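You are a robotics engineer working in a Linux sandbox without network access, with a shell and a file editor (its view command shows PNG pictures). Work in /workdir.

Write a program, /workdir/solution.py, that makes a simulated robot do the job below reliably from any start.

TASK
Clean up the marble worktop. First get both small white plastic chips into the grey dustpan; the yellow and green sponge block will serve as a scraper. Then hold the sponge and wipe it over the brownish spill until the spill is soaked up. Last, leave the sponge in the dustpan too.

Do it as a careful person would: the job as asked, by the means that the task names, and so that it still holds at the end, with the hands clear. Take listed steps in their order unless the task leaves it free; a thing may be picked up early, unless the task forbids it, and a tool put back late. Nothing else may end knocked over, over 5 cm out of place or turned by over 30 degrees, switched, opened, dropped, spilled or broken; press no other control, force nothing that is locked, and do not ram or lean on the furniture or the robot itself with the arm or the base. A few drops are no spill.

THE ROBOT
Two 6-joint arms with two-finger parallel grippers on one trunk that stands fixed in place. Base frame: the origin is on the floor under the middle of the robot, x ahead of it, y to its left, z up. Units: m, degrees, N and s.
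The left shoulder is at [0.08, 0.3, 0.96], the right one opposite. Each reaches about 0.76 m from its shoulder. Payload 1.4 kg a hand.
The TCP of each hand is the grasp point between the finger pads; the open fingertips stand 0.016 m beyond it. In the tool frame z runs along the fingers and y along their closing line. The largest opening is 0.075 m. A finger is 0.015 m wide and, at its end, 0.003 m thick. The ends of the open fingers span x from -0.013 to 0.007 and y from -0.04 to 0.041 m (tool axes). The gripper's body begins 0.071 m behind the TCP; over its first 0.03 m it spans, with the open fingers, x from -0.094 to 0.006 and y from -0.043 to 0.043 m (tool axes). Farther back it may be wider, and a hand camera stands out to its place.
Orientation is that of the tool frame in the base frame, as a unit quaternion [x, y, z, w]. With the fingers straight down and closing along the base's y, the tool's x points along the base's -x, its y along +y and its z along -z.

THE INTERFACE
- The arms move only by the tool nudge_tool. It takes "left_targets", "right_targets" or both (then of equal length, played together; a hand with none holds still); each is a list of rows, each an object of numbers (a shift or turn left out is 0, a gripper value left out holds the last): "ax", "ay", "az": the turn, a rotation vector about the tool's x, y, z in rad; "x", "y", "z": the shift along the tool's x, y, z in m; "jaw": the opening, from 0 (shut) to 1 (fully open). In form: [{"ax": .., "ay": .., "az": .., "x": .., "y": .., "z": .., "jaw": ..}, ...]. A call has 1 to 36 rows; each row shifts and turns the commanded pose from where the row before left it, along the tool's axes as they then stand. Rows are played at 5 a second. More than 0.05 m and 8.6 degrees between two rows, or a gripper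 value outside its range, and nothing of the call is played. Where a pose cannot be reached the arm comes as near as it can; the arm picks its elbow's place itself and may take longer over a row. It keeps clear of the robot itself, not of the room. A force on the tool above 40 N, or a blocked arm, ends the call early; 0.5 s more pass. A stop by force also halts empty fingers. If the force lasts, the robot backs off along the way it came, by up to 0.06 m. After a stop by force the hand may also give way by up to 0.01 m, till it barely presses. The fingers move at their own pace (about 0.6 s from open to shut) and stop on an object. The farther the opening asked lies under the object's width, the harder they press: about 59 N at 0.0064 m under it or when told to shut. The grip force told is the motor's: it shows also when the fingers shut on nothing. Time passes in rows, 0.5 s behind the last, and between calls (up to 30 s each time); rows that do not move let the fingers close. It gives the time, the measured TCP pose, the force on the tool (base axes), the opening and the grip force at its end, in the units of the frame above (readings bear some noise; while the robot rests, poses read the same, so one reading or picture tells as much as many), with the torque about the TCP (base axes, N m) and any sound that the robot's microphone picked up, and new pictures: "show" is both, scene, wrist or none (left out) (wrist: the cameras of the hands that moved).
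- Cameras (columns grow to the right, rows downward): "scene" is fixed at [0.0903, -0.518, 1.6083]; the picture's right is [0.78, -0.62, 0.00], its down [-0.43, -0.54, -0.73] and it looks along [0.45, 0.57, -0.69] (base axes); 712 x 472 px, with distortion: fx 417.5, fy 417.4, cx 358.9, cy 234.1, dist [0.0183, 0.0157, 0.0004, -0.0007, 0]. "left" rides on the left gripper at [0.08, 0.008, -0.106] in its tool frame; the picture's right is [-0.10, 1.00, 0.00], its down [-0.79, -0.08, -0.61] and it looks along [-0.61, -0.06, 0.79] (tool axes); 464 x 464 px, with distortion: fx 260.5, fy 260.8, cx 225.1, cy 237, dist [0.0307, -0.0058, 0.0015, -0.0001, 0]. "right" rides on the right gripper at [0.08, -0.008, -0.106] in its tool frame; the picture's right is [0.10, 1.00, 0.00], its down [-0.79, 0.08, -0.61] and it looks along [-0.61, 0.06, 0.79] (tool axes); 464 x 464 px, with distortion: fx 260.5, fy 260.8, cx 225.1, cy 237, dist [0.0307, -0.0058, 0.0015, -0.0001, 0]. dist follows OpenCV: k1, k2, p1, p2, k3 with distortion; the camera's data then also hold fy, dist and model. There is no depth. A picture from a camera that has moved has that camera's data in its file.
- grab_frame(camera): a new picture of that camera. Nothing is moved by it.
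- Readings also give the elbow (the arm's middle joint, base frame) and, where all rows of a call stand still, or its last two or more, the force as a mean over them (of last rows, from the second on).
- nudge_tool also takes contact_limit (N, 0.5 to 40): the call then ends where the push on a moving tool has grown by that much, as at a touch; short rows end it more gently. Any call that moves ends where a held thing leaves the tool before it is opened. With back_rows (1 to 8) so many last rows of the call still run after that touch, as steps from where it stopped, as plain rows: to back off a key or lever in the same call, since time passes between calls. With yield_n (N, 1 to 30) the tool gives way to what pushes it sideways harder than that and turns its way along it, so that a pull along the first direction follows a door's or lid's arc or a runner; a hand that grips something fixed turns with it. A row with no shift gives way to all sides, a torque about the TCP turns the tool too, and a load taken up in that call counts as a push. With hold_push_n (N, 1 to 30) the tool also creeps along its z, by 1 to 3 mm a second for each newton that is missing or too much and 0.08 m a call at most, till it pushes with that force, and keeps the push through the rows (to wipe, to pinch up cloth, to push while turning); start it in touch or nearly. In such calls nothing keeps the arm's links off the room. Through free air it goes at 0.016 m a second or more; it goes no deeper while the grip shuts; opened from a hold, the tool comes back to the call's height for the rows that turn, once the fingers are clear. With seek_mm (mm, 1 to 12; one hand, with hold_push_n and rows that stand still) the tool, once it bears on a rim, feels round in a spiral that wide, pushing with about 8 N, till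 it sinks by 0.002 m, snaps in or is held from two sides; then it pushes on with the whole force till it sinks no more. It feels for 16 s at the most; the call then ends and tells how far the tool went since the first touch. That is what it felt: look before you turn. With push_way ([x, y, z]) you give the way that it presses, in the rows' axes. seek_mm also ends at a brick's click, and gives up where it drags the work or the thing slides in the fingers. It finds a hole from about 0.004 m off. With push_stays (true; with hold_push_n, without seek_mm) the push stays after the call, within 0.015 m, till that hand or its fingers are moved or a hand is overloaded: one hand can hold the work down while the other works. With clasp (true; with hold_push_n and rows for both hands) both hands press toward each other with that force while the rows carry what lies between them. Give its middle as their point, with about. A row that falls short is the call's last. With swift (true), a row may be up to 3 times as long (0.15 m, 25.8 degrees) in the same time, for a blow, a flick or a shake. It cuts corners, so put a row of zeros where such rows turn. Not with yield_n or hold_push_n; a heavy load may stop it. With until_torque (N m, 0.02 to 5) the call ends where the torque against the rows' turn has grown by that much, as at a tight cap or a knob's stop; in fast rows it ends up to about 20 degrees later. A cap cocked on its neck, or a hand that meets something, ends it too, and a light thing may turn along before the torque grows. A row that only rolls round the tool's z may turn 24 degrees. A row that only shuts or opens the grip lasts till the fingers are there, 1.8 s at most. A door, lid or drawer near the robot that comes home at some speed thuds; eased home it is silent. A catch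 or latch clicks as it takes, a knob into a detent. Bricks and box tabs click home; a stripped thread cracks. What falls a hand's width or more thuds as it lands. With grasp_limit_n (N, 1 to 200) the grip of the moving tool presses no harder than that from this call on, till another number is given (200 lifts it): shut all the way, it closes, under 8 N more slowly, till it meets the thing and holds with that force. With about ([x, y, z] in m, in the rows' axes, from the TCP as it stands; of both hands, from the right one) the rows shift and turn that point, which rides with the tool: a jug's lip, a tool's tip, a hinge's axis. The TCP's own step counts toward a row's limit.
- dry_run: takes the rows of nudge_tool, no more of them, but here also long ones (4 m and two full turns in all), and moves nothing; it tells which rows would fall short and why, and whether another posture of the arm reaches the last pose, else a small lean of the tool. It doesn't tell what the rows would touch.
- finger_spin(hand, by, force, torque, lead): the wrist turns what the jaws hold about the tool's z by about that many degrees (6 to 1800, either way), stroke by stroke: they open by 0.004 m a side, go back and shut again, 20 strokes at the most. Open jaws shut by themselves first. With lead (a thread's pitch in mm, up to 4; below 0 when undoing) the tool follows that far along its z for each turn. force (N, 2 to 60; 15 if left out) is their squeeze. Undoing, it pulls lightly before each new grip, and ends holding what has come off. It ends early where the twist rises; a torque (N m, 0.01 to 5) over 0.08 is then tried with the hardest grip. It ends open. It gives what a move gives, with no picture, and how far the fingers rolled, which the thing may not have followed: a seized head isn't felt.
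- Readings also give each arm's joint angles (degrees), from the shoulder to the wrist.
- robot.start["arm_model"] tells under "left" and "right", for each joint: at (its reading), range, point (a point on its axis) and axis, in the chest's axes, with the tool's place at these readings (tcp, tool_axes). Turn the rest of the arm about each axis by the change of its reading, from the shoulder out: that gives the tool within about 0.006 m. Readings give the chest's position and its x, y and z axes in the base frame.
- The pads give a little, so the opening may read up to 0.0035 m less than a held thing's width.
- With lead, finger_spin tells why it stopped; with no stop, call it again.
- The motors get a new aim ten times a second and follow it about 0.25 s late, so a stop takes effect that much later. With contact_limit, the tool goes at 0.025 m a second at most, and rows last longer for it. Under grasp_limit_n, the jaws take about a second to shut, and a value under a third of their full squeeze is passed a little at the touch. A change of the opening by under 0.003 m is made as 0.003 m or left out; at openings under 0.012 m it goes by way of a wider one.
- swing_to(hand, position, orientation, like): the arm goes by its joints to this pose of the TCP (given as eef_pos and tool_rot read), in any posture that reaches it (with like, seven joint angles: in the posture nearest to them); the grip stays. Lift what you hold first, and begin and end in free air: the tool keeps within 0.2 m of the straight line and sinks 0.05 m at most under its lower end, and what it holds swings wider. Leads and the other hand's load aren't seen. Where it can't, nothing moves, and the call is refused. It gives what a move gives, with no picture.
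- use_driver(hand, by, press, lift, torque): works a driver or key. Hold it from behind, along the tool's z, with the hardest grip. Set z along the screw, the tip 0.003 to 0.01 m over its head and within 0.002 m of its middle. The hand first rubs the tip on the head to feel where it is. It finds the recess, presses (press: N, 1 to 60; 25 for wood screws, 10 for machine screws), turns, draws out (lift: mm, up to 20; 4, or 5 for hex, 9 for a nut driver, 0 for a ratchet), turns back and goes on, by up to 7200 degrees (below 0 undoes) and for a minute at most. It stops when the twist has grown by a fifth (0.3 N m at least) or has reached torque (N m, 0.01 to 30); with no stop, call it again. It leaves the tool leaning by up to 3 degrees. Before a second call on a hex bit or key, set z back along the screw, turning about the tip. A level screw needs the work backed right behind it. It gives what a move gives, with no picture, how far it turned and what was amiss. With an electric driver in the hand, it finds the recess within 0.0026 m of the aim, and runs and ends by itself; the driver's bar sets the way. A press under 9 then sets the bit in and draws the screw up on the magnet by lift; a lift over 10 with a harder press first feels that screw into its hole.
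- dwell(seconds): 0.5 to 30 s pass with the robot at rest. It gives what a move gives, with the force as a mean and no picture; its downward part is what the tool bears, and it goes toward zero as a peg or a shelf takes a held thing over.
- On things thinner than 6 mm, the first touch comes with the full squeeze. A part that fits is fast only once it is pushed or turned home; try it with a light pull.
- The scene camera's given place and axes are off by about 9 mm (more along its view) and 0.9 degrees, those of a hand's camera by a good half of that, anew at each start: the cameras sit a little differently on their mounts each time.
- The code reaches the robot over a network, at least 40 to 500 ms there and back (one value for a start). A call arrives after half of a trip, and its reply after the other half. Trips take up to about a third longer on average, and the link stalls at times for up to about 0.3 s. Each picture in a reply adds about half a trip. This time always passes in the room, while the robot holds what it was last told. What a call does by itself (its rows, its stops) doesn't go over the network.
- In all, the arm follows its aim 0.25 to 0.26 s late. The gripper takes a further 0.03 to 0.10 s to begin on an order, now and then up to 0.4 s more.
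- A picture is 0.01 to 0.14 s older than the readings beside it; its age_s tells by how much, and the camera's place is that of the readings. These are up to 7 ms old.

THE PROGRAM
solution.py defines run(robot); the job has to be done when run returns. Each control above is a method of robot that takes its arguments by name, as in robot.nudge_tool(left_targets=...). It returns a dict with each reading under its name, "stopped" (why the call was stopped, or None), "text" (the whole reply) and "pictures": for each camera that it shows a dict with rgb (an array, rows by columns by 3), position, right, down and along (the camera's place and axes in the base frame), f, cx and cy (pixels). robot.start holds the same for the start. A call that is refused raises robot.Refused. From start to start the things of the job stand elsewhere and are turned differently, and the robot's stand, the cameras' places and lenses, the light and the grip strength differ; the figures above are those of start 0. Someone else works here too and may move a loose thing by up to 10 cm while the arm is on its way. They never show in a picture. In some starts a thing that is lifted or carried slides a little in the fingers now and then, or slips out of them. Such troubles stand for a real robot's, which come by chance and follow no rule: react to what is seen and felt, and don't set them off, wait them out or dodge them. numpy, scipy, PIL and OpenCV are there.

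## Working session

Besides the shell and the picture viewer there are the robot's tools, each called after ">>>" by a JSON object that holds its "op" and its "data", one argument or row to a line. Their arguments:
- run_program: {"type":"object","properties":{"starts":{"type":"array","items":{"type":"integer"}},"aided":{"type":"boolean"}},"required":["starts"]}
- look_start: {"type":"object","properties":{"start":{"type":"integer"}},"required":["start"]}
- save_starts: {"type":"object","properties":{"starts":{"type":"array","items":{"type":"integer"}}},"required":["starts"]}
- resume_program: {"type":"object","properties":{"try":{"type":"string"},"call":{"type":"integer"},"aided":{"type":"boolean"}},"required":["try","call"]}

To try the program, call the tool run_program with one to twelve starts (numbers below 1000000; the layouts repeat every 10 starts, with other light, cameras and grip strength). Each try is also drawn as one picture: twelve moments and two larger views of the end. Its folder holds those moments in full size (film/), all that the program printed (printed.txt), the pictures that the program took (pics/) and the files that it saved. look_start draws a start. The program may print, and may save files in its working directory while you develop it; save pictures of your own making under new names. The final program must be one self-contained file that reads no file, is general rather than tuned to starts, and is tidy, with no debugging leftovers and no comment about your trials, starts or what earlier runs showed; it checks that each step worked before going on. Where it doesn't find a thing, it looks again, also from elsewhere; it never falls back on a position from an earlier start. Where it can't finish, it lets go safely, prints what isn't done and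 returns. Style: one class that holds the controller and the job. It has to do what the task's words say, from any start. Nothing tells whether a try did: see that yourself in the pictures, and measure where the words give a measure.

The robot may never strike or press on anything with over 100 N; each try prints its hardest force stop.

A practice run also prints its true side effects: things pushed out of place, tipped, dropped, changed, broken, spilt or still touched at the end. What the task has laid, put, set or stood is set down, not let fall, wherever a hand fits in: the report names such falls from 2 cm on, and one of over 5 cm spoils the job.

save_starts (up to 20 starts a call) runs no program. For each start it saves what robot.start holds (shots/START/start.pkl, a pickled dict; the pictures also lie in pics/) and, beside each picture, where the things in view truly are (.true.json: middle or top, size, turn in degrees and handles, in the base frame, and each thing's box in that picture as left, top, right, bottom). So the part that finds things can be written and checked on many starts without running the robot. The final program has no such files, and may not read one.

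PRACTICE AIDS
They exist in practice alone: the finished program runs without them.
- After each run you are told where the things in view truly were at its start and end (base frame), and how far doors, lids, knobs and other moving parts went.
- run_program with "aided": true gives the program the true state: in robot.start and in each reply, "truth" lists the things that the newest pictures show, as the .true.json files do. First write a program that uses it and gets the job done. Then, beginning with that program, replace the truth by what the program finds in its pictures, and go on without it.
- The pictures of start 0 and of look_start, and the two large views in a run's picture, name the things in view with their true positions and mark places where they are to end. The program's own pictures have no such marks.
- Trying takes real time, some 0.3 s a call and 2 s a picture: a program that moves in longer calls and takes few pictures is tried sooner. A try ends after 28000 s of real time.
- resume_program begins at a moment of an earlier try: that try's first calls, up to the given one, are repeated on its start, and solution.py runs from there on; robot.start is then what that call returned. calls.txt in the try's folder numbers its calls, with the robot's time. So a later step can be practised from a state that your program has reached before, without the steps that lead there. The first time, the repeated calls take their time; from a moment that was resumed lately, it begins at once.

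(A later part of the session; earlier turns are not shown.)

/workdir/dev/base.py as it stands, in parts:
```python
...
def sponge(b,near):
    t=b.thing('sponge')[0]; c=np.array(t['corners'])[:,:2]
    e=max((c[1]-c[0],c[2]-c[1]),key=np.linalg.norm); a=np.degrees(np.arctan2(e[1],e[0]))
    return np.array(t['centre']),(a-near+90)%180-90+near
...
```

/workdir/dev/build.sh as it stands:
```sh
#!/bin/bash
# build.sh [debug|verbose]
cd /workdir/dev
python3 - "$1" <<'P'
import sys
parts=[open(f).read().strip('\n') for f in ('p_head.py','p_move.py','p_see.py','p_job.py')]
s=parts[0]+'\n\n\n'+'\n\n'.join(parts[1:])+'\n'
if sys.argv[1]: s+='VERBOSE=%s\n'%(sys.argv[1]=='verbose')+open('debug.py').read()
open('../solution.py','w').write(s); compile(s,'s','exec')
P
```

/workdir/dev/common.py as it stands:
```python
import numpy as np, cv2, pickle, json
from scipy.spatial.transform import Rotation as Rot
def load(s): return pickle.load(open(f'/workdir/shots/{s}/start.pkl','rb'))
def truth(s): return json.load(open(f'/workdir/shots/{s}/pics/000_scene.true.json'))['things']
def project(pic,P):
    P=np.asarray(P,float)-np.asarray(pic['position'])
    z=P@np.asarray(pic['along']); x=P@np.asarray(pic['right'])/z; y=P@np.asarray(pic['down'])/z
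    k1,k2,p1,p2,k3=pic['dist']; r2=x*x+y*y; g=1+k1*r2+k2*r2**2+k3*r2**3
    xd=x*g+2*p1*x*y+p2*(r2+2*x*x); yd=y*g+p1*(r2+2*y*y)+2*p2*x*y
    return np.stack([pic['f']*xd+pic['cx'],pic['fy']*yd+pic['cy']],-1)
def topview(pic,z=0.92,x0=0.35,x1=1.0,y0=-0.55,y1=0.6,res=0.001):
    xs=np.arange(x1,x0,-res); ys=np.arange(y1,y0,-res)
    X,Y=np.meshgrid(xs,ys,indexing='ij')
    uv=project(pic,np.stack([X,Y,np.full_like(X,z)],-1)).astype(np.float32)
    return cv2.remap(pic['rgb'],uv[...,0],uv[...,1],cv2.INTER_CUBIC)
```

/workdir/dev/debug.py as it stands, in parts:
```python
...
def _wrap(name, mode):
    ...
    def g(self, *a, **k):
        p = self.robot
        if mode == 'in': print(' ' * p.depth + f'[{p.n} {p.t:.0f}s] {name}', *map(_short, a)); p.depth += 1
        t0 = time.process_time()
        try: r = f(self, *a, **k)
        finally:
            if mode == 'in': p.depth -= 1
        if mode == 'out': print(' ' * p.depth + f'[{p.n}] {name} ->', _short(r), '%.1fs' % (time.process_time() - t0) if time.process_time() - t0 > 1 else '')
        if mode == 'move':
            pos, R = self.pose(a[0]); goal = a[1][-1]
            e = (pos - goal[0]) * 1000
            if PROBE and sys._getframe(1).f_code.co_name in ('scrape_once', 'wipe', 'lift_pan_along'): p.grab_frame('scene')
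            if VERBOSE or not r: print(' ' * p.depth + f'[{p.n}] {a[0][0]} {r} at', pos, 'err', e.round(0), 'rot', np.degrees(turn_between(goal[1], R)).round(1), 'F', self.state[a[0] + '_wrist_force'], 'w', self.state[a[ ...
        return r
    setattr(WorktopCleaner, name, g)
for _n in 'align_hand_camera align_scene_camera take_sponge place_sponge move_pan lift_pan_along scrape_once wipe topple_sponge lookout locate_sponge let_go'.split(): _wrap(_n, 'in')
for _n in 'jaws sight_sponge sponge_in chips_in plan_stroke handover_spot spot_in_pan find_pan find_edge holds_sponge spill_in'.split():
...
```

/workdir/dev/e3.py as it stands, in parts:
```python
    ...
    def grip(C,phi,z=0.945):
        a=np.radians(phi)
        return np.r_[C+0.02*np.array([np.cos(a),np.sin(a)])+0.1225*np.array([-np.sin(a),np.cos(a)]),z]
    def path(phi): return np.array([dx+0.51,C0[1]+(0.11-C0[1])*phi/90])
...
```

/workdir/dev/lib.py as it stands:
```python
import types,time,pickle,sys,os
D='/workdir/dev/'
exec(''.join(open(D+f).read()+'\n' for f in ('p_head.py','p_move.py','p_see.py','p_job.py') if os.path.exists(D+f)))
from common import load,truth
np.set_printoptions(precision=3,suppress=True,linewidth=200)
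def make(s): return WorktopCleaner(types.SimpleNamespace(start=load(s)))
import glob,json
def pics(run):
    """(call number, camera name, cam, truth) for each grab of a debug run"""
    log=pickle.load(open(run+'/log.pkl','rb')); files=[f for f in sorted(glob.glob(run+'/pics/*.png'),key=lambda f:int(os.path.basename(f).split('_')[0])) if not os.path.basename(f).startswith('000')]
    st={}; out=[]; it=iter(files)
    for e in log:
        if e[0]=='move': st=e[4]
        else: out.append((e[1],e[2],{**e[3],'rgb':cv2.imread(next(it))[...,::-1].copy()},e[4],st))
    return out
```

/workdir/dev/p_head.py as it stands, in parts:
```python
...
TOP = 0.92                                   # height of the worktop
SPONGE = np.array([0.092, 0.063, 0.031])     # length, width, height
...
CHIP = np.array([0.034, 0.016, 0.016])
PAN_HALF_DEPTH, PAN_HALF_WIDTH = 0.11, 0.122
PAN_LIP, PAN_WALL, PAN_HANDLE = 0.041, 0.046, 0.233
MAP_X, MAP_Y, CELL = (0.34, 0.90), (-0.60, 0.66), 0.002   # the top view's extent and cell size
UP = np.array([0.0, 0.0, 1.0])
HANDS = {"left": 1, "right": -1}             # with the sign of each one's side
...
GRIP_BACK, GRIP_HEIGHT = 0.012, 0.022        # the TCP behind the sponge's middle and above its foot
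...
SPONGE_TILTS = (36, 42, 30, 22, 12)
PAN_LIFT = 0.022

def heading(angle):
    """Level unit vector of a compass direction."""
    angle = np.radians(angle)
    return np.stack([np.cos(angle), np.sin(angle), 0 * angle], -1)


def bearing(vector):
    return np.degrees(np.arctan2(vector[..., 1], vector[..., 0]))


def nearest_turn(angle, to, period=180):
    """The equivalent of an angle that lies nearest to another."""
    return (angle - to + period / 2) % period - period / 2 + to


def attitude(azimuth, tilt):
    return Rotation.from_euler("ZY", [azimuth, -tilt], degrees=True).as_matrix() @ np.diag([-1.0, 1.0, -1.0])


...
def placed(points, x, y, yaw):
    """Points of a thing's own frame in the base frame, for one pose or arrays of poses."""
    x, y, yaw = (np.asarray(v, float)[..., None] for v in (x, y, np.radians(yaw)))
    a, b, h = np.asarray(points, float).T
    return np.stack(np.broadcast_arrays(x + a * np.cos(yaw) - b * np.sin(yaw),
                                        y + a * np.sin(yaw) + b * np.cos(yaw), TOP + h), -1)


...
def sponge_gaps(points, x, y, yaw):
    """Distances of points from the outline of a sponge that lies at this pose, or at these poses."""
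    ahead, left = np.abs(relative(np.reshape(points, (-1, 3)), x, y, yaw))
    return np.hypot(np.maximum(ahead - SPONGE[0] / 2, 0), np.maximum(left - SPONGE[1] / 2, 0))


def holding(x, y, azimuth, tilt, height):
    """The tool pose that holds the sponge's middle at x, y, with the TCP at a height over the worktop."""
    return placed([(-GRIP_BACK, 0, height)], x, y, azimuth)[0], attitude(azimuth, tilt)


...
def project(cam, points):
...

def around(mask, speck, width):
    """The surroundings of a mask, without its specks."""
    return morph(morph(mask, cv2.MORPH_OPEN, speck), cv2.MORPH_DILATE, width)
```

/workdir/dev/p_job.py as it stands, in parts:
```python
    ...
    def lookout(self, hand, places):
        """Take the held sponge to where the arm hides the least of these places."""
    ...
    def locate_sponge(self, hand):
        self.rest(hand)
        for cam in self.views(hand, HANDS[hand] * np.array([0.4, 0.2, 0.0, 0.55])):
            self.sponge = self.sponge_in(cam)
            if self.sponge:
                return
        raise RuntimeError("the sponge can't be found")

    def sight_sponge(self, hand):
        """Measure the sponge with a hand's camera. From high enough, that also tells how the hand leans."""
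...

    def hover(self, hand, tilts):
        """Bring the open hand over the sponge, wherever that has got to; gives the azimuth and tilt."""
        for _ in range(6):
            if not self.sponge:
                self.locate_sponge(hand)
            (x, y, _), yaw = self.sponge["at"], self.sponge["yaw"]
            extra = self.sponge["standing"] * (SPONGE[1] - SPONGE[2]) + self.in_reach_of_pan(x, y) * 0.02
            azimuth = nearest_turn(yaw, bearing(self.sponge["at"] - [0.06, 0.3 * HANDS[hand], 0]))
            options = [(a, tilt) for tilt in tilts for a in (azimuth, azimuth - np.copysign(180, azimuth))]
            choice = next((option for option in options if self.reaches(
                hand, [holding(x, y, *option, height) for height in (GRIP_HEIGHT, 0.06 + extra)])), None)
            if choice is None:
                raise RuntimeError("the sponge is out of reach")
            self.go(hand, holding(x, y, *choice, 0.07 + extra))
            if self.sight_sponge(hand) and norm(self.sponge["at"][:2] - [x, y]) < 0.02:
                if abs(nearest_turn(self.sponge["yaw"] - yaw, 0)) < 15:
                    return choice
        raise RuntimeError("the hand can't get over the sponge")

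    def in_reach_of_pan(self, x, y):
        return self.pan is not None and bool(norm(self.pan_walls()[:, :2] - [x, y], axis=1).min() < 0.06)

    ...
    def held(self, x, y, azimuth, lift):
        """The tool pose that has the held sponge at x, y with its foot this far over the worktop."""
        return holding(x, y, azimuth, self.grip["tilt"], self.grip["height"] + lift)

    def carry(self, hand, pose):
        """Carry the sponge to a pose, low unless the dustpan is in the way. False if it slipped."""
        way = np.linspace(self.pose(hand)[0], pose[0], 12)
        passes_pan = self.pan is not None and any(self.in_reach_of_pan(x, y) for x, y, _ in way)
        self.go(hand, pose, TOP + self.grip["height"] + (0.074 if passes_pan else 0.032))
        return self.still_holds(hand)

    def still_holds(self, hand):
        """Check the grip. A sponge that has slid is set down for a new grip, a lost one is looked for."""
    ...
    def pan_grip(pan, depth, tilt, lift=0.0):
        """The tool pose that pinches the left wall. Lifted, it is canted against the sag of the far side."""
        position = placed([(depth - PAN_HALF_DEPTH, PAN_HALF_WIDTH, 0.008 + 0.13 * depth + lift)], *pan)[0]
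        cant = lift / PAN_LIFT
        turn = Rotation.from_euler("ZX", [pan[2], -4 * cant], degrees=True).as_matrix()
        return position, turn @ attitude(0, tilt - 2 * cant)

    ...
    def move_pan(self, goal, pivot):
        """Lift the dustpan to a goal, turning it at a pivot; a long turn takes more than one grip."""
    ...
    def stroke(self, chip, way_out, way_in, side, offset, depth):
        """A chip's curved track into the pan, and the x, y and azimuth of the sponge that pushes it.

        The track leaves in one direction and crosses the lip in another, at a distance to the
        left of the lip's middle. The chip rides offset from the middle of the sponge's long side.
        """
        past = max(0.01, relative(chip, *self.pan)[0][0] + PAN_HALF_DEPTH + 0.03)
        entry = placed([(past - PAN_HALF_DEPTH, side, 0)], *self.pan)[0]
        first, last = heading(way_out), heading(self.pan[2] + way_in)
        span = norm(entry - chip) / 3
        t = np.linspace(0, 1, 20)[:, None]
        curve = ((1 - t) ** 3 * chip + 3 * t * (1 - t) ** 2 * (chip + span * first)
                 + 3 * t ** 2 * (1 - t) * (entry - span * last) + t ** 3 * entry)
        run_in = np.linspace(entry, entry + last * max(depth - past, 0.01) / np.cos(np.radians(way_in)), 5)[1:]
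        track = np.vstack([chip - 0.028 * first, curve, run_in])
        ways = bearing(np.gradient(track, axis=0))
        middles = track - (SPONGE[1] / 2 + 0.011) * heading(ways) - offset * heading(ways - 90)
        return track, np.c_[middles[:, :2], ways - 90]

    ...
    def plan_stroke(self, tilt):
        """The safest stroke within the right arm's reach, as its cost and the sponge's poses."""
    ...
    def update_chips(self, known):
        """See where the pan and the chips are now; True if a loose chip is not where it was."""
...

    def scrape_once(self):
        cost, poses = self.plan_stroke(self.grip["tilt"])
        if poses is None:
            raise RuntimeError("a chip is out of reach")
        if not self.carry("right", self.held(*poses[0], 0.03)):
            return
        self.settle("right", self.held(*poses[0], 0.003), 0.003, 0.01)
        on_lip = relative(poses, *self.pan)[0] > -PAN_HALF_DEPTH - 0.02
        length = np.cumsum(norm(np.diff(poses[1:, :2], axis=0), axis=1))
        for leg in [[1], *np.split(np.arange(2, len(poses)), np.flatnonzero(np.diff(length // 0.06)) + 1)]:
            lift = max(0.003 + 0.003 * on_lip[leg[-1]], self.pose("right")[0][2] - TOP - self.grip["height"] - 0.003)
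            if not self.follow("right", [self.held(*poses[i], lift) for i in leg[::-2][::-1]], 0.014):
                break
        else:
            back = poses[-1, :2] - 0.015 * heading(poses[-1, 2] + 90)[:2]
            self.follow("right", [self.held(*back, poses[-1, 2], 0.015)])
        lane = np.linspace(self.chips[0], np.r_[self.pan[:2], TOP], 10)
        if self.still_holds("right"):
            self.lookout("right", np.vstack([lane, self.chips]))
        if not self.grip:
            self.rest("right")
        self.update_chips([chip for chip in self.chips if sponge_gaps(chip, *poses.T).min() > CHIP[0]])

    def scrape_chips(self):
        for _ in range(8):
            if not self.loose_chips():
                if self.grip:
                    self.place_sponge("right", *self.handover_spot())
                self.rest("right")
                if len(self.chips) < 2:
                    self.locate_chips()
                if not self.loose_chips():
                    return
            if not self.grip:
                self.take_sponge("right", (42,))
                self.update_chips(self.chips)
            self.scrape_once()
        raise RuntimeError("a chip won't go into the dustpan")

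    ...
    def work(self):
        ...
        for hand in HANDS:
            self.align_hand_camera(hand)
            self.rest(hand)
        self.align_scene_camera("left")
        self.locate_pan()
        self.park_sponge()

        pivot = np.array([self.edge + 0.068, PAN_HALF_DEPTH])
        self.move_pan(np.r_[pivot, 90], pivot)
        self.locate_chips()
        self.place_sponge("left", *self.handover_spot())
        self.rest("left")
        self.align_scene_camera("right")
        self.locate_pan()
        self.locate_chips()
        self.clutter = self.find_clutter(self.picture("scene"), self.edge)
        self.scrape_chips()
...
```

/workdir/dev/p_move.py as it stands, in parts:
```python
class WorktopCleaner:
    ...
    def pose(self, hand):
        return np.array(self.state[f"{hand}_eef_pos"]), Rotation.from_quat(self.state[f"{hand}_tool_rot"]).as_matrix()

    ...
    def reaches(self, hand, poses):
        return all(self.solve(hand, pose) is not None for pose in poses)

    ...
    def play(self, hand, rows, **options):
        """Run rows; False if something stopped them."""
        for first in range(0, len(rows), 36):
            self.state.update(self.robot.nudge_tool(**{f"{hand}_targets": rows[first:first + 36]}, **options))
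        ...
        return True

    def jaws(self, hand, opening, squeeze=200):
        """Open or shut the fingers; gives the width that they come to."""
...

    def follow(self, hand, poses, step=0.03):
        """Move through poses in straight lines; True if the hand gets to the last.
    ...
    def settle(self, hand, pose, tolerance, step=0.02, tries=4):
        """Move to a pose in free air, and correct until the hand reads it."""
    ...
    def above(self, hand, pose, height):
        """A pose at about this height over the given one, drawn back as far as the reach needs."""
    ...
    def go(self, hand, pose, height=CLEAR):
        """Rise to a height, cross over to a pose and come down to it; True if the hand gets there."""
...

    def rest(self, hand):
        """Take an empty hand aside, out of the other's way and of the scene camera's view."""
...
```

```bash
cd /workdir; awk '/scrape_once/{f=1} f' runs/009_start0/printed.txt | cut -c1-170 | grep -v "IOU\|holds_sponge" | head -75
```

```text
[135 190s] scrape_once
 [135] plan_stroke -> (1.245, <(25, 3)>) 
 [136] r True at [ 0.648 -0.207  0.985] err [ 1. -1.  3.] rot [ 0.4 -0.2 -0. ] F [-13.5, -1.2, -4.6] w 0.0347
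 [137] r True at [ 0.647 -0.206  0.975] err [-1. -0. -5.] rot [-0.4  0.5  0.2] F [-3.9, 0.4, -0.4] w 0.0347
     TRUE sponge [0.651, -0.202, 0.961]   0.981
 [139] r True at [ 0.649 -0.205  0.953] err [2. 1. 0.] rot [-0.3 -0.1  0.1] F [8.8, 1.4, 3.4] w 0.0347
     TRUE sponge [0.647, -0.185, 0.938]   0.957
 [141] r True at [ 0.642 -0.186  0.952] err [ 4. -6. -1.] rot [ 1.  -0.6 -0.5] F [9.4, 1.1, 3.4] w 0.0347
     TRUE corner [0.616, -0.083, 0.928] -180.0 0 [0.92, 0.936]
     TRUE sponge [0.626, -0.128, 0.939]   0.958
 [143] r True at [ 0.621 -0.129  0.952] err [-0.  0. -0.] rot [0.2 0.1 0.5] F [0.2, -1.3, -0.4] w 0.0347
     TRUE corner [0.586, -0.042, 0.928] -148.0 0 [0.92, 0.936]
     TRUE sponge [0.598, -0.078, 0.939]   0.958
 [145] r True at [ 0.593 -0.079  0.953] err [-1.  0.  0.] rot [-0.7  0.2 -0.3] F [4.6, 1.2, 0.8] w 0.0347
     TRUE corner [0.566, 0.02, 0.93] -174.0 80 [0.921, 0.94]
     TRUE dustpa [0.513, 0.18, 0.952] -88.0 0 [0.92, 0.984] C=[0.515 0.119 0.952]
     TRUE sponge [0.569, -0.018, 0.945]   0.966
 [147] r True at [ 0.562 -0.019  0.958] err [0. 0. 3.] rot [ 0.1 -0.8  0. ] F [-1.7, -3.1, 0.1] w 0.0347
     TRUE corner [0.556, 0.045, 0.935] 163.0 81 [0.924, 0.945]
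     TRUE sponge [0.549, 0.031, 0.959]   0.978
 [149] r True at [0.542 0.03  0.971] err [ 1.  1. 16.] rot [-0.  -1.6  0.4] F [-5.4, -4.8, 0.0] w 0.0347
     TRUE corner [0.563, 0.062, 0.935] 148.0 92 [0.924, 0.945]
     TRUE sponge [0.535, 0.057, 0.958]   0.977
 [151] r True at [0.529 0.055 0.97 ] err [-1.  3.  2.] rot [-0.7 -0.3  0.1] F [-10.3, -8.7, -2.4] w 0.0347
     TRUE corner [0.565, 0.063, 0.935] 148.0 90 [0.924, 0.945]
     TRUE sponge [0.541, 0.051, 0.955]   0.978
 [153] r True at [0.536 0.047 0.965] err [-0.  8.  0.] rot [-0.7 -0.7 -0. ] F [-3.9, -0.8, 2.6] w 0.0347
 [154 207s] lookout right <(12, 3)>
  [155] r True at [0.532 0.041 0.973] err [-4. -6. -8.] rot [ 0.5  1.9 -0.2] F [-6.5, -4.1, -1.1] w 0.0347
  [156] r True at [ 0.503 -0.526  0.978] err [ 1. -1. -4.] rot [ 0.9  2.  -0.9] F [0.1, -0.4, -0.7] w 0.0347
      TRUE sponge [0.506, -0.528, 0.962]   0.982
     TRUE corner [0.588, 0.015, 0.929] 178.0 80 [0.92, 0.939]
     TRUE corner [0.648, -0.318, 0.928] -165.0 0 [0.92, 0.936]
 [158] find_pan -> [ 0.517  0.121 92.25 ] 
 [158] chips_in -> ([ 0.649 -0.321  0.92 ], [0.588 0.013 0.92 ]) 
[158 213s] scrape_once
 [158] plan_stroke -> (1.384, <(25, 3)>) 
 [159] r True at [ 0.574 -0.063  0.986] err [-1. -2.  5.] rot [ 0.3 -1.3 -0.5] F [-9.8, -5.7, -3.4] w 0.0347
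 [160] r True at [ 0.574 -0.061  0.98 ] err [0. 0. 0.] rot [0.3 0.1 0.1] F [-7.6, -4.3, -2.5] w 0.0347
     TRUE sponge [0.579, -0.06, 0.967]   0.986
 [162] r True at [ 0.575 -0.061  0.952] err [ 0.  0. -0.] rot [ 0.3  0.4 -0.1] F [7.3, 3.7, 3.2] w 0.0347
     TRUE sponge [0.575, -0.036, 0.943]   0.962
 [164] r True at [ 0.57  -0.037  0.956] err [-0. -3.  3.] rot [-0.5 -0.4  0.2] F [-12.1, -8.3, -3.7] w 0.0347
     TRUE corner [0.569, 0.055, 0.935] -140.0 97 [0.924, 0.946]
     TRUE sponge [0.572, 0.013, 0.942]   0.96
 [166] r True at [0.566 0.012 0.956] err [-1.  0.  0.] rot [ 0.4 -0.4  0.4] F [1.7, -0.5, 0.9] w 0.0347
     TRUE corner [0.541, 0.107, 0.932] -141.0 90 [0.924, 0.94]
     TRUE sponge [0.548, 0.069, 0.944]   0.963
 [168] r True at [0.542 0.068 0.958] err [3. 0. 2.] rot [-0.3 -0.7 -0.2] F [-11.1, -9.0, -2.9] w 0.0347
     TRUE sponge [0.546, 0.065, 0.945]   0.964
 [170] r True at [0.542 0.06  0.959] err [-4.  6. -6.] rot [-0.6  0.6 -0.2] F [-7.4, -4.8, -3.2] w 0.0347
 [171 228s] lookout right <(12, 3)>
  [172] r True at [0.528 0.047 0.966] err [ -1.  -4. -16.] rot [ 0.5  2.7 -0.2] F [10.8, 9.5, 3.5] w 0.0347
  [173] r True at [ 0.501 -0.523  0.98 ] err [-0.  2. -2.] rot [-0.8 -0.2  1.3] F [6.3, -3.1, 1.3] w 0.0347
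      TRUE sponge [0.505, -0.523, 0.963]   0.983
 [175] find_pan -> [ 0.517  0.122 92.25 ] 
 [175] chips_in -> ([ 0.649 -0.321  0.92 ], [0.543 0.11  0.92 ]) 
[175 234s] scrape_once
 [175] plan_stroke -> (1.166, <(25, 3)>) 
 [176] r True at [ 0.644 -0.396  0.992] err [-3. -3. 10.] rot [ 0.8 -0.8 -0.2] F [-10.5, 1.7, -4.1] w 0.0347
 [177] r True at [ 0.647 -0.394  0.983] err [-0. -1.  4.] rot [ 0.1 -0.5 -0.2] F [-0.4, -0.3, 0.7] w 0.0347
     TRUE sponge [0.652, -0.393, 0.968]   0.988
 [179] r True at [ 0.65  -0.393  0.951] err [ 2.  0. -2.] rot [-0.1 -0.3 -0.2] F [-0.2, 0.2, 2.7] w 0.0347
     TRUE sponge [0.652, -0.371, 0.938]   0.956
 [181] r True at [ 0.647 -0.37   0.952] err [ 5. -5. -1.] rot [ 0.6 -0.4 -0.8] F [9.8, -3.2, 3.9] w 0.0347
     TRUE corner [0.639, -0.271, 0.928] -165.0 0 [0.92, 0.936]
     TRUE sponge [0.637, -0.308, 0.938]   0.957
 [183] r True at [ 0.632 -0.308  0.952] err [-1.  2. -1.] rot [-0.4  0.2  0.4] F [8.8, -1.7, 2.7] w 0.0347
     TRUE corner [0.632, -0.216, 0.928] -163.0 0 [0.92, 0.936]
     TRUE sponge [0.628, -0.253, 0.938]   0.957
 [185] r True at [ 0.623 -0.253  0.952] err [-1.  1. -1.] rot [-0.2  0.8  0.4] F [4.8, -0.6, 1.7] w 0.0347
     TRUE corner [0.623, -0.161, 0.928] -157.0 0 [0.92, 0.936]
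     TRUE sponge [0.62, -0.199, 0.938]   0.957
 [187] r True at [ 0.615 -0.198  0.952] err [-1.  0. -1.] rot [-0.3  0.1 -0.1] F [6.9, 0.2, 0.9] w 0.0347
     TRUE corner [0.606, -0.101, 0.928] -152.0 0 [0.92, 0.936]
```

```bash
cd /workdir; awk '/scrape_once/{f=1} f' runs/009_start0/printed.txt | cut -c1-170 | grep -v "IOU\|holds_sponge" | sed -n 76,100p; python3 - <<'E'
import sys; sys.path.insert(0,'dev')
from lib import *
P=pics('runs/009_start0')
ims=[]
for n,name,cam,tr,st in P:
    if n in (146,148,150,152):
        c=project(cam,np.array([0.55,0.02,0.93])).astype(int)
        im=cam['rgb'][max(0,c[1]-70):c[1]+60,c[0]-90:c[0]+70]
        ims.append(cv2.resize(im,None,fx=4,fy=4,interpolation=cv2.INTER_CUBIC))
cv2.imwrite('/tmp/v.png',np.vstack([np.hstack(ims[:2]),np.hstack(ims[2:])])[...,::-1])
E
```

```text
     TRUE sponge [0.605, -0.139, 0.941]   0.96
 [189] r True at [ 0.6   -0.14   0.955] err [-6.  4.  2.] rot [-0.2  0.2 -0.1] F [-5.0, -1.3, -2.0] w 0.0347
     TRUE corner [0.591, -0.035, 0.928] -146.0 0 [0.92, 0.936]
     TRUE sponge [0.594, -0.073, 0.943]   0.962
 [191] r True at [ 0.588 -0.074  0.956] err [-1. -2.  3.] rot [-0.2 -0.5  0.1] F [-10.1, -5.0, -1.1] w 0.0347
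     TRUE corner [0.541, 0.109, 0.932] -140.0 90 [0.924, 0.94]
     TRUE dustpa [0.512, 0.182, 0.952] -87.0 0 [0.92, 0.984] C=[0.515 0.121 0.952]
     TRUE corner [0.572, 0.019, 0.93] -152.0 81 [0.92, 0.94]
     TRUE sponge [0.581, -0.019, 0.948]   0.967
 [193] r True at [ 0.575 -0.02   0.962] err [4. 1. 9.] rot [ 0.4 -1.   0.2] F [-5.2, -3.2, 0.2] w 0.0339
     TRUE corner [0.565, 0.038, 0.933] -163.0 81 [0.923, 0.943]
     TRUE sponge [0.564, 0.024, 0.957]   0.975
 [195] r True at [0.557 0.024 0.968] err [ 8. -2.  9.] rot [ 0.5 -2.2  0.2] F [-8.6, -6.9, -0.6] w 0.0339
     TRUE corner [0.535, 0.12, 0.932] -148.0 90 [0.924, 0.94]
     TRUE corner [0.557, 0.025, 0.931] -164.0 170 [0.921, 0.941]
     TRUE sponge [0.529, 0.078, 0.947]   0.968
 [197] r True at [0.523 0.076 0.96 ] err [-4.  3. -5.] rot [-1.1  0.6  0.1] F [-5.2, -4.7, -0.6] w 0.0339
     TRUE corner [0.534, 0.121, 0.932] -148.0 90 [0.924, 0.94]
     TRUE sponge [0.531, 0.072, 0.943]   0.962
 [199] r True at [0.528 0.067 0.957] err [-5.  8. -8.] rot [-0.7  1.2  0. ] F [7.2, 6.3, 4.4] w 0.0339
 [200 258s] lookout right <(12, 3)>
  [201] r True at [0.513 0.052 0.964] err [ -2.  -6. -18.] rot [ 0.9  3.1 -0.3] F [11.1, 10.3, 3.7] w 0.0339
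  [202] r True at [ 0.503 -0.525  0.982] err [2. 0. 0.] rot [-0.7  0.2  0.6] F [3.0, -1.3, -0.7] w 0.0339
      TRUE sponge [0.507, -0.526, 0.966]   0.985
     TRUE corner [0.568, -0.006, 0.928] -177.0 180 [0.92, 0.936]Traceback (most recent call last):
  File "<stdin>", line 10, in <module>
    return _nx.concatenate(arrs, 1, dtype=dtype, casting=casting)
           ~~~~~~~~~~~~~~~^^^^^^^^^^^^^^^^^^^^^^^^^^^^^^^^^^^^^^^
ValueError: need at least one array to concatenate
```

View /tmp/v.png

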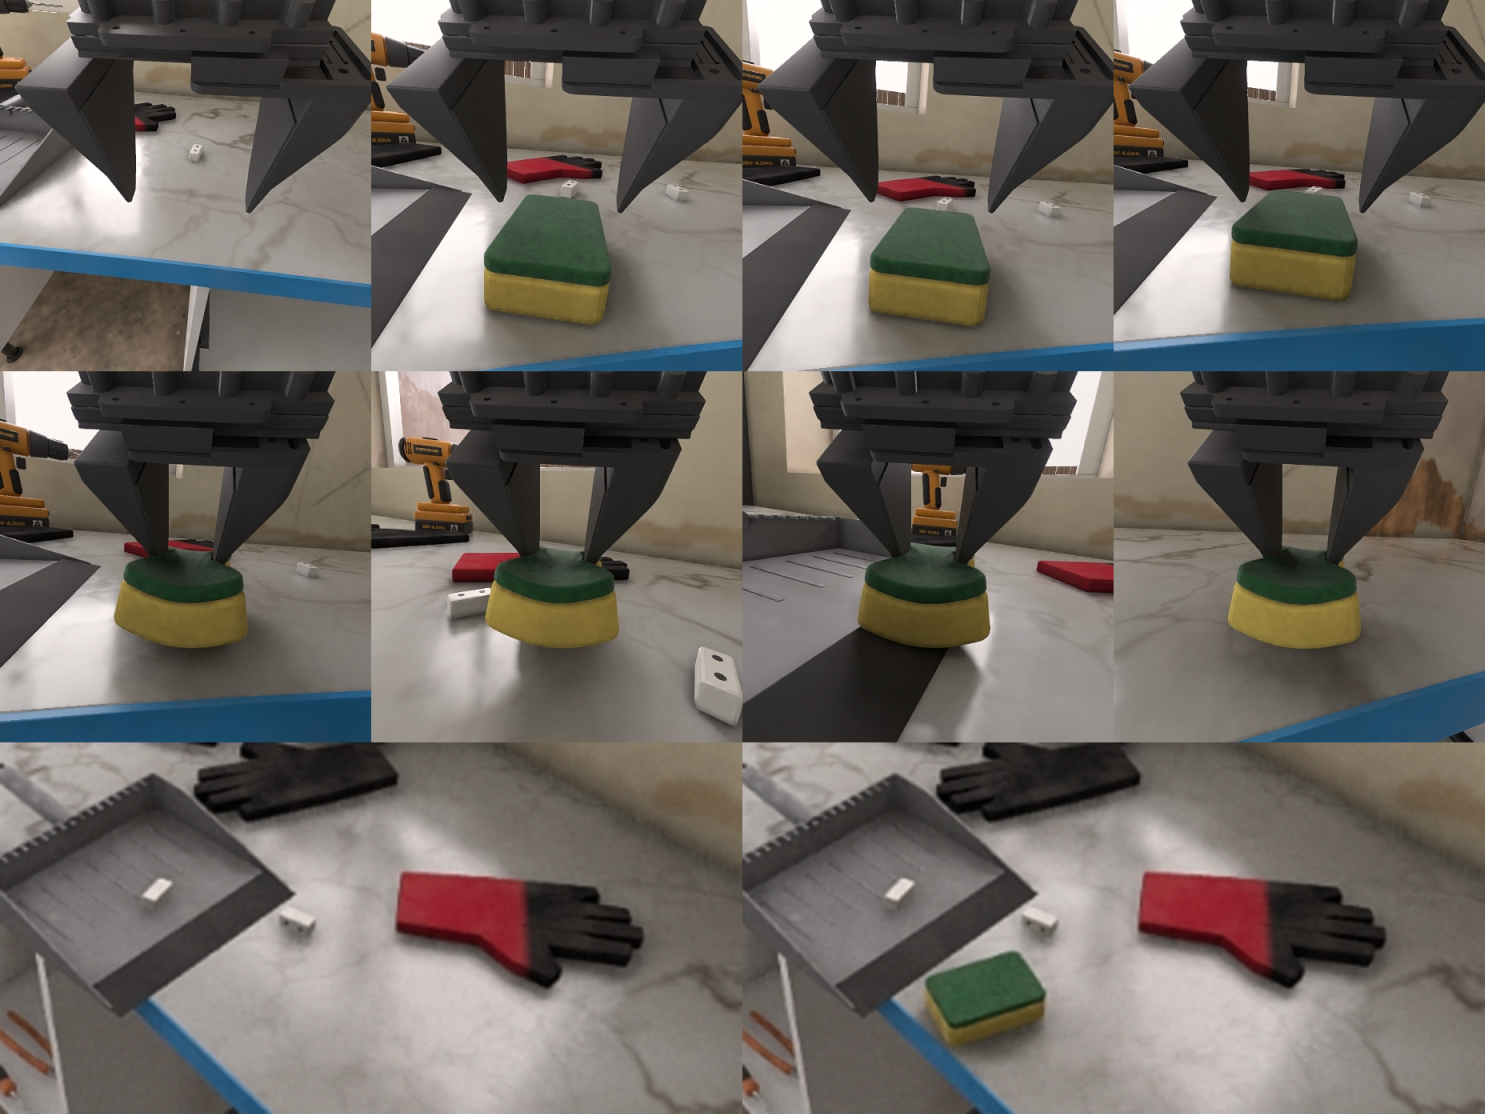

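```bash
cd /workdir/dev; python3 - <<'E'
import re
s=open('p_job.py').read()
a=s.index('    def scrape_once(self):'); b=s.index('    def scrape_chips(self):')
s=s[:a]+'''    def hold_pan(self):
        """Press on the back of the dustpan's floor with the left fingertips, or the chips would shove it."""
        spot = placed([(0.07, 0.01, PAN_FLOOR + 0.024)], *self.pan)[0]
        self.jaws("left", 0.1)
        if self.go("left", (spot, attitude(-20, 32))):
            down = (self.pose("left")[1].T @ -UP).tolist()
            self.play("left", [{"x": 0.0}] * 10, hold_push_n=6, push_way=down, push_stays=True)

    def push_along(self, poses):
        """Push a chip along a stroke, in short legs that keep the sponge just over the worktop.

        A chip tends to tumble onto the lip and heave the sponge up, which would then roll over it.
        So the sponge backs off there and comes down again.
        """
        def behind(pose, distance):
            return np.r_[pose[:2] - distance * heading(pose[2] + 90)[:2], pose[2]]

        curve, run_in = poses[2:-4], poses[-4:]
        length = np.cumsum(norm(np.diff(poses[1:-4, :2], axis=0), axis=1))
        self.settle("right", self.held(*poses[0], 0.002), 0.003, 0.01)
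        for leg in [poses[1:2], *np.split(curve, np.flatnonzero(np.diff((length[-1] - length) // 0.06)) + 1)]:
            lift = max(0.002, self.pose("right")[0][2] - TOP - self.grip["height"] - 0.004)
            if not self.follow("right", [self.held(*pose, lift) for pose in leg[::-2][::-1]], 0.014):
                return
        self.follow("right", [self.held(*behind(curve[-1], 0.022), lift) for lift in (0.006, -0.002)], 0.01)
        self.follow("right", [self.held(*pose, 0.0) for pose in run_in], 0.012)
        self.settle("right", self.held(*behind(run_in[-1], 0.015), 0.03), 0.008, 0.015, 2)

    def scrape_once(self):
        cost, poses = self.plan_stroke(self.grip["tilt"])
        if poses is None:
            raise RuntimeError("a chip is out of reach")
        self.hold_pan()
        if self.carry("right", self.held(*poses[0], 0.03)):
            self.push_along(poses)
            if self.still_holds("right"):
                self.lookout("right", np.vstack([np.linspace(self.chips[0], np.r_[self.pan[:2], TOP], 10), self.chips]))
        if not self.grip:
            self.rest("right")
        self.rest("left")
        self.jaws("left", 1.0)
        self.update_chips([chip for chip in self.chips if sponge_gaps(chip, *poses.T).min() > CHIP[0]])

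'''+s[b:]
s=s.replace("past = max(0.01, relative","past = max(0.02, relative")
s=s.replace('''Rotation.from_euler("ZX", [pan[2], -4 * cant]''','''Rotation.from_euler("ZX", [min(pan[2], PAN_TURNED), -4 * cant]''')
s=s.replace("self.move_pan(np.r_[pivot, 90], pivot)","self.move_pan(np.r_[pivot, PAN_TURNED], pivot)")
a=s.index('    def hover(self, hand, tilts):'); b=s.index('    def in_reach_of_pan')
s=s[:a]+'''    def hover(self, hand, tilts):
        """Bring the open hand over the sponge, wherever that has got to; gives the azimuth and tilt."""
        for _ in range(6):
            if not self.sponge:
                self.locate_sponge(hand)
            (x, y, _), yaw = self.sponge["at"], self.sponge["yaw"]
            extra = self.sponge["standing"] * (SPONGE[1] - SPONGE[2]) + self.in_reach_of_pan(x, y) * 0.02
            outward = bearing(self.sponge["at"] - [0.06, 0.3 * HANDS[hand], 0])
            azimuth = nearest_turn(yaw, outward)
            options = product((*tilts, 45), (azimuth, azimuth - np.copysign(180, azimuth)))
            choice = next(((way, tilt) for tilt, way in options if self.reaches(
                hand, [holding(x, y, way, tilt, height) for height in (GRIP_HEIGHT, 0.052 + extra)])), None)
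            self.go(hand, self.above(hand, holding(x, y, *(choice or (outward, 42)), 0.052 + extra), TOP + 0.07 + extra))
            if self.sight_sponge(hand) and norm(self.sponge["at"][:2] - [x, y]) < 0.02:
                if choice and abs(nearest_turn(self.sponge["yaw"] - yaw, 0)) < 15:
                    return choice
        raise RuntimeError("the hand can't get over the sponge")

'''+s[b:]
open('p_job.py','w').write(s)
s=open('p_head.py').read()
s=s.replace("PAN_LIP, PAN_WALL, PAN_HANDLE = 0.041, 0.046, 0.233","PAN_LIP, PAN_FLOOR, PAN_WALL, PAN_HANDLE = 0.041, 0.004, 0.046, 0.233")
s=s.replace("PAN_LIFT = 0.022","PAN_LIFT, PAN_TURNED = 0.022, 88             # how high the dustpan is carried, and its yaw for scraping")
s=s.replace("\n\n\n\ndef around","\n\n\ndef around")
open('p_head.py','w').write(s)
s=open('debug.py').read()
s=s.replace("('scrape_once', 'wipe', 'lift_pan_along')","('push_along', 'wipe', 'lift_pan_along')").replace("scrape_once wipe topple","scrape_once hold_pan wipe topple")
open('debug.py','w').write(s)
E
./build.sh verbose
```

```text
(no output)
```

>>> {"op": "run_program", "data": {
  "starts": [0,6,8],
  "aided": true
}}

```text
start 0: the program ran to its end; ended at 445 s after 307 calls; force stops 0; side effects: none; picture: runs/010_start0/film.png
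truly, at the start (base frame, m): corner block middle [0.648, -0.13, 0.928], turned 149.0 degrees; dustpan middle [0.628, 0.04, 0.952], turned -180.0 degrees; corner block middle [0.648, -0.298, 0.928], turned 171.0 degrees; sponge middle [0.528, 0.438, 0.936]; top near drawer runner middle [0.705, -0.356, 0.818], slid to 0.0 (shut 0.0, open 0.4)
truly, at the end (base frame, m): corner block middle [0.579, 0.032, 0.932], turned 123.0 degrees; dustpan middle [0.635, 0.038, 0.952], turned -179.0 degrees; corner block middle [0.561, 0.03, 0.932], turned 123.0 degrees; sponge middle [0.578, 0.093, 0.94]
truly, parts that move: top near drawer runner slides from 0 (shut) to 400 (open) mm: 0 at the start, 0 to 0 on the way, 0 at the end; worktop drill trigger slides from 0 (shut) to 7 (open) mm: -0 at the start, -0 to -0 on the way, -0 at the end; worktop drill direction switch slides from -4 (shut) to 4 (open) mm: 4 at the start, 4 to 4 on the way, 4 at the end; middle near drawer runner slides from 0 (shut) to 400 (open) mm: 0 at the start, 0 to 0 on the way, 0 at the end
0382
     TRUE sponge [0.527, 0.204, 0.974]   0.993
IOU 0.9823981607874129 13758 5278
 [285] holds_sponge -> True 
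 [286] l True at [0.512 0.205 0.954] err [-1. -1.  0.] rot [ 0.1 -0.3 -0.1] F [-0.3, 0.7, 1.7] w 0.0382
     TRUE sponge [0.602, 0.247, 0.937]   0.954
 [289] l True at [0.591 0.249 0.94 ] err [-0. -1.  3.] rot [-0.2 -0.7 -0.4] F [-10.0, 0.9, -1.2] w 0.0382
     TRUE sponge [0.601, 0.248, 0.962]   0.981
 [291] l True at [0.589 0.25  0.967] err [-2.  0. -8.] rot [-0.2  0.8 -0.2] F [-5.4, 0.7, -3.0] w 0.0382
IOU 0.962824745227501 13515 4934
 [292] holds_sponge -> True 
[292 424s] lookout left <(863, 3)>
 [293] l True at [0.502 0.448 0.976] err [ 3.  1. -4.] rot [-0.   1.1  0.4] F [8.1, 3.2, 2.2] w 0.0382
     TRUE sponge [0.513, 0.453, 0.969]   0.988
IOU 0.958231135478286 13310 4887
 [294] holds_sponge -> True 
[295] spill_in -> [] 
STAIN 0 863
[295] spot_in_pan -> [0.575 0.098 1.5  ] 
[295 426s] place_sponge left 0.5747 0.09798 1.5
 [296] l True at [0.503 0.448 1.017] err [ 1. -0. -2.] rot [-0.  -0.1 -0.1] F [-0.5, -0.4, -2.7] w 0.0382
 [297] l True at [0.558 0.099 1.027] err [-5.  1.  7.] rot [ 0.3 -0.6  0.4] F [-1.7, 1.7, 0.0] w 0.0382
 [298] l True at [0.565 0.095 0.977] err [ 2. -3.  6.] rot [ 0.2 -0.5  0.2] F [5.0, -1.8, 2.5] w 0.0382
     TRUE sponge [0.576, 0.091, 0.97]   0.989
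IOU 0.9524729797437549 13443 4896
 [299] holds_sponge -> True 
 [300] l True at [0.562 0.098 0.952] err [-0.  0. -4.] rot [-0.2  0.5  0.2] F [-3.0, 1.7, -0.1] w 0.0382
 [301] l True at [0.563 0.099 0.953] err [ 0.  1. -4.] rot [-0.2  0.5 -0. ] F [-0.8, 0.1, 0.5] w 0.0382
 [302] l True at [0.567 0.096 0.946] err [ 4. -1.  3.] rot [ 0.2 -1.1 -0.3] F [7.4, -3.6, 2.9] w 0.0382
 [302 436s] let_go left
  [303] jaws -> 0.0749 
  [304] l True at [0.563 0.099 0.985] err [ -4.   3. -10.] rot [-0.3  1.1  0.1] F [-7.3, 3.9, -4.4] w 0.0749
     TRUE sponge [0.578, 0.093, 0.94]   0.956
 [305] sight_sponge -> {at=[0.58  0.097 0.924], yaw=182, misfit=0.002345, standing=False, lean=[-0.008 -0.02 ], whole=True} 
[306] l True at [0.563 0.1   1.039] err [ 1.  1. 14.] rot [ 0.4 -1.5 -0.5] F [-3.0, 0.4, -1.0] w 0.0749
[307] l True at [0.168 0.528 1.028] err [2. 1. 3.] rot [-1.1 -0.5  0.3] F [3.1, 2.7, 2.5] w 0.0749
mounts {'left': array([-0.003, -0.004, -0.001]), 'right': array([-0.006, -0.   ,  0.002])} leans {'left': array([ 0.05 , -3.69 , -0.149]), 'right': array([ 1.478, -4.571, -1.162])} scene [-0.002  0.003 -0.008 -0.008  0.008 -0.014] edge 0.4407500000000001 undone [] time 445.4

start 6: the program ran to its end; ended at 45 s after 33 calls; force stops 0; side effects: none; picture: runs/010_start6/film.png
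truly, at the start (base frame, m): corner block middle [0.658, -0.285, 0.928], turned -128.0 degrees; dustpan middle [0.628, -0.01, 0.952], turned -180.0 degrees; corner block middle [0.463, -0.243, 0.928], turned -43.0 degrees; sponge middle [0.576, 0.402, 0.936]; work glove middle [0.746, 0.373, 0.929]
truly, at the end (base frame, m): corner block middle [0.658, -0.285, 0.928], turned -128.0 degrees; dustpan middle [0.628, -0.01, 0.952], turned -180.0 degrees; corner block middle [0.463, -0.243, 0.928], turned -43.0 degrees; sponge middle [0.576, 0.402, 0.936]; work glove middle [0.746, 0.373, 0.929]; work glove middle [0.781, 0.137, 0.929]; worktop drill middle [0.944, 0.153, 1.059], turned -62.0 degrees; worktop drill direction switch middle [0.921, 0.203, 1.089], slid to 0.004 (shut -0.004, open 0.004); battery pack middle [0.922, 0.193, 0.947], turned -62.0 degrees; worktop drill trigger middle [0.928, 0.182, 1.068], slid to -0.0 (shut 0.0, open 0.007)
truly, parts that move: worktop drill direction switch slides from -4 (shut) to 4 (open) mm: 4 at the start, 4 to 4 on the way, 4 at the end; worktop drill trigger slides from 0 (shut) to 7 (open) mm: -0 at the start, -0 to -0 on the way, -0 at the end
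ts end (1 is at the shoulder); short by 0.009 m and 0.0 degrees)', "left joints allow a turn about the tool's z of: [50.0, 0.0]"]
 [29] l False at [0.588 0.419 1.011] err [ 32.   8. -14.] rot [-0.2 -0.1  0.2] F [1.8, -0.4, -0.9] w 0.0745
  !! 30 None ['left hand out of reach, approached as far as the arm can: row 1 (row 1: joint 4 at its end (1 is at the shoulder); short by 0.011 m and 0.0 degrees)', "left joints allow a turn about the tool's z of: [50.0, 0.0]"]
 [30] l False at [0.586 0.418 1.008] err [ 27.   5. -17.] rot [ 0.7  0.3 -0.9] F [2.5, -0.1, -2.7] w 0.0745
Stopped: the left arm is blocked. Not done: scrape the chips into the dustpan; put the dustpan back; wipe up the spill; leave the sponge in the dustpan.
 !! 31 None ['left hand out of reach, approached as far as the arm can: row 1 (row 1: joint 4 at its end (1 is at the shoulder); short by 0.015 m and 0.0 degrees)', "left joints allow a turn about the tool's z of: [50.0, 0.0]"]
[31] l False at [0.583 0.417 1.003] err [ 27.   6. -22.] rot [ 0.8  0.6 -1. ] F [2.2, 0.3, -3.0] w 0.0745
 !! 32 None ['left hand out of reach, approached as far as the arm can: row 1 (row 1: joint 4 at its end (1 is at the shoulder); short by 0.007 m and 0.0 degrees)', "left joints allow a turn about the tool's z of: [50.0, 0.0]"]
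[32] l False at [0.577 0.415 0.996] err [ 23.   4. -29.] rot [ 1.6  0.8 -1.4] F [2.2, -1.5, -4.9] w 0.0745
 !! 33 None ['left hand out of reach, approached as far as the arm can: row 1 (row 1: joint 4 at its end (1 is at the shoulder); short by 0.008 m and 0.0 degrees)', "left joints allow a turn about the tool's z of: [50.0, 0.0]"]
[33] l False at [0.571 0.412 1.015] err [ 23.   4. -10.] rot [-0.7 -0.3  0.3] F [0.8, -0.4, -1.6] w 0.0745
Traceback (most recent call last):
  File "solution.py", line 1141, in run
    try: j.run()
         ~~~~~^^
  File "solution.py", line 1073, in run
    self.clear_hands()
    ~~~~~~~~~~~~~~~~^^
  File "solution.py", line 1082, in clear_hands
    self.rest(hand)
    ~~~~~~~~~^^^^^^
  File "solution.py", line 301, in rest
    raise RuntimeError(f"the {hand} arm is blocked")
RuntimeError: the left arm is blocked
mounts {'left': array([ 0.001, -0.003, -0.005]), 'right': array([-0.008,  0.003,  0.002])} leans {'left': array([ 0.596, -0.166, -0.524]), 'right': array([0., 0., 0.])} scene [0. 0. 0. 0. 0. 0.] edge 0.4447500000000001 undone ['scrape the chips into the dustpan', 'put the dustpan back', 'wipe up the spill', 'leave the sponge in the dustpan'] time 44.5

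start 8: the program ran to its end; ended at 662 s after 398 calls; force stops 0; side effects: none; picture: runs/010_start8/film.png
truly, at the start (base frame, m): corner block middle [0.52, -0.132, 0.928], turned 75.0 degrees; dustpan middle [0.628, 0.04, 0.952], turned -180.0 degrees; corner block middle [0.544, -0.175, 0.928], turned 11.0 degrees; sponge middle [0.496, 0.41, 0.936]; top near drawer runner middle [0.705, -0.356, 0.818], slid to 0.0 (shut 0.0, open 0.4)
truly, at the end (base frame, m): corner block middle [0.548, 0.032, 0.932], turned 91.0 degrees; dustpan middle [0.633, 0.033, 0.952], turned 179.0 degrees; corner block middle [0.58, 0.023, 0.932], turned -63.0 degrees; sponge middle [0.605, 0.077, 0.94]
truly, parts that move: top near drawer runner slides from 0 (shut) to 400 (open) mm: 0 at the start, 0 to 0 on the way, 0 at the end; worktop drill trigger slides from 0 (shut) to 7 (open) mm: -0 at the start, -0 to -0 on the way, -0 at the end; worktop drill direction switch slides from -4 (shut) to 4 (open) mm: 4 at the start, 4 to 4 on the way, 4 at the end
82
 [376] l True at [0.515 0.199 0.976] err [-0.  1.  6.] rot [ 0.  -0.5  0. ] F [2.7, -0.7, 2.9] w 0.0382
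     TRUE sponge [0.524, 0.198, 0.97]   0.988
IOU 0.9716359952726659 11653 3986
 [377] holds_sponge -> True 
 [378] l True at [0.516 0.198 0.955] err [ 1. -0.  2.] rot [-0.2 -0.1 -0.2] F [1.2, -0.3, 2.5] w 0.0382
     TRUE sponge [0.606, 0.243, 0.937]   0.954
 [381] l True at [0.598 0.244 0.941] err [ 1. -2.  4.] rot [-0.1 -0.9 -0.5] F [-9.5, 0.6, -0.3] w 0.0383
     TRUE sponge [0.605, 0.246, 0.96]   0.979
 [383] l True at [0.596 0.247 0.966] err [-1.  1. -9.] rot [-0.4  0.8 -0.1] F [-4.4, 0.1, -1.1] w 0.0382
IOU 0.9528126058963063 11348 3598
 [384] holds_sponge -> True 
[384 637s] lookout left <(937, 3)>
 [385] l True at [0.509 0.607 0.984] err [5. 3. 4.] rot [-0.2  0.3  0.4] F [3.5, 1.0, 1.0] w 0.0382
     TRUE sponge [0.517, 0.615, 0.975]   0.994
IOU 0.953551912568306 11177 3565
 [386] holds_sponge -> True 
[387] spill_in -> [] 
STAIN 0 937
[387] spot_in_pan -> [  0.605   0.078 -15.5  ] 
[387 641s] place_sponge left 0.6047 0.07815 -15.5
 [388] l True at [0.508 0.605 1.018] err [-1. -1. -1.] rot [ 0.1 -0.3  0.1] F [-6.6, -5.2, -4.4] w 0.0382
 [389] l True at [0.593 0.081 1.023] err [-1. -0.  4.] rot [ 0.8 -0.2  0.2] F [6.7, -2.9, 4.1] w 0.0382
 [390] l True at [0.592 0.082 0.959] err [ -1.   0. -11.] rot [ 0.1  1.2 -0.1] F [11.1, -4.4, 2.6] w 0.0382
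     TRUE sponge [0.602, 0.077, 0.95]   0.969
IOU 0.9549610565526583 11389 3605
 [391] holds_sponge -> True 
 [392] l True at [0.593 0.083 0.956] err [ 0.  1. -0.] rot [-0.2  0.2 -0.2] F [4.7, -1.8, 2.8] w 0.0382
 [393] l True at [0.595 0.08  0.949] err [ 2. -2.  6.] rot [ 0.  -1.  -0.2] F [7.7, -2.2, 2.8] w 0.0383
 [393 652s] let_go left
  [394] jaws -> 0.075 
  [395] l True at [0.594 0.081 0.997] err [-2.  1.  2.] rot [ 0.  -0.5 -0.1] F [-4.8, 2.3, -3.2] w 0.075
     TRUE sponge [0.605, 0.077, 0.94]   0.956
 [396] sight_sponge -> {at=[0.608 0.077 0.924], yaw=-15.44, misfit=0.00244, standing=False, lean=[ 0.012 -0.022], whole=True} 
[397] l True at [0.593 0.081 1.031] err [-1. -1.  6.] rot [ 0.2 -0.5  0.1] F [-0.9, 0.8, -0.7] w 0.075
[398] l True at [0.167 0.528 1.027] err [1. 1. 2.] rot [-1.3 -0.3 -0.2] F [2.5, 3.7, 3.7] w 0.075
mounts {'left': array([ 0.005, -0.004, -0.005]), 'right': array([ 0.006, -0.   , -0.004])} leans {'left': array([-0.04 , -3.353,  0.127]), 'right': array([ 1.529, -4.544, -1.035])} scene [ 0.001 -0.008 -0.001 -0.004 -0.    -0.008] edge 0.44500000000000006 undone [] time 662.0
```

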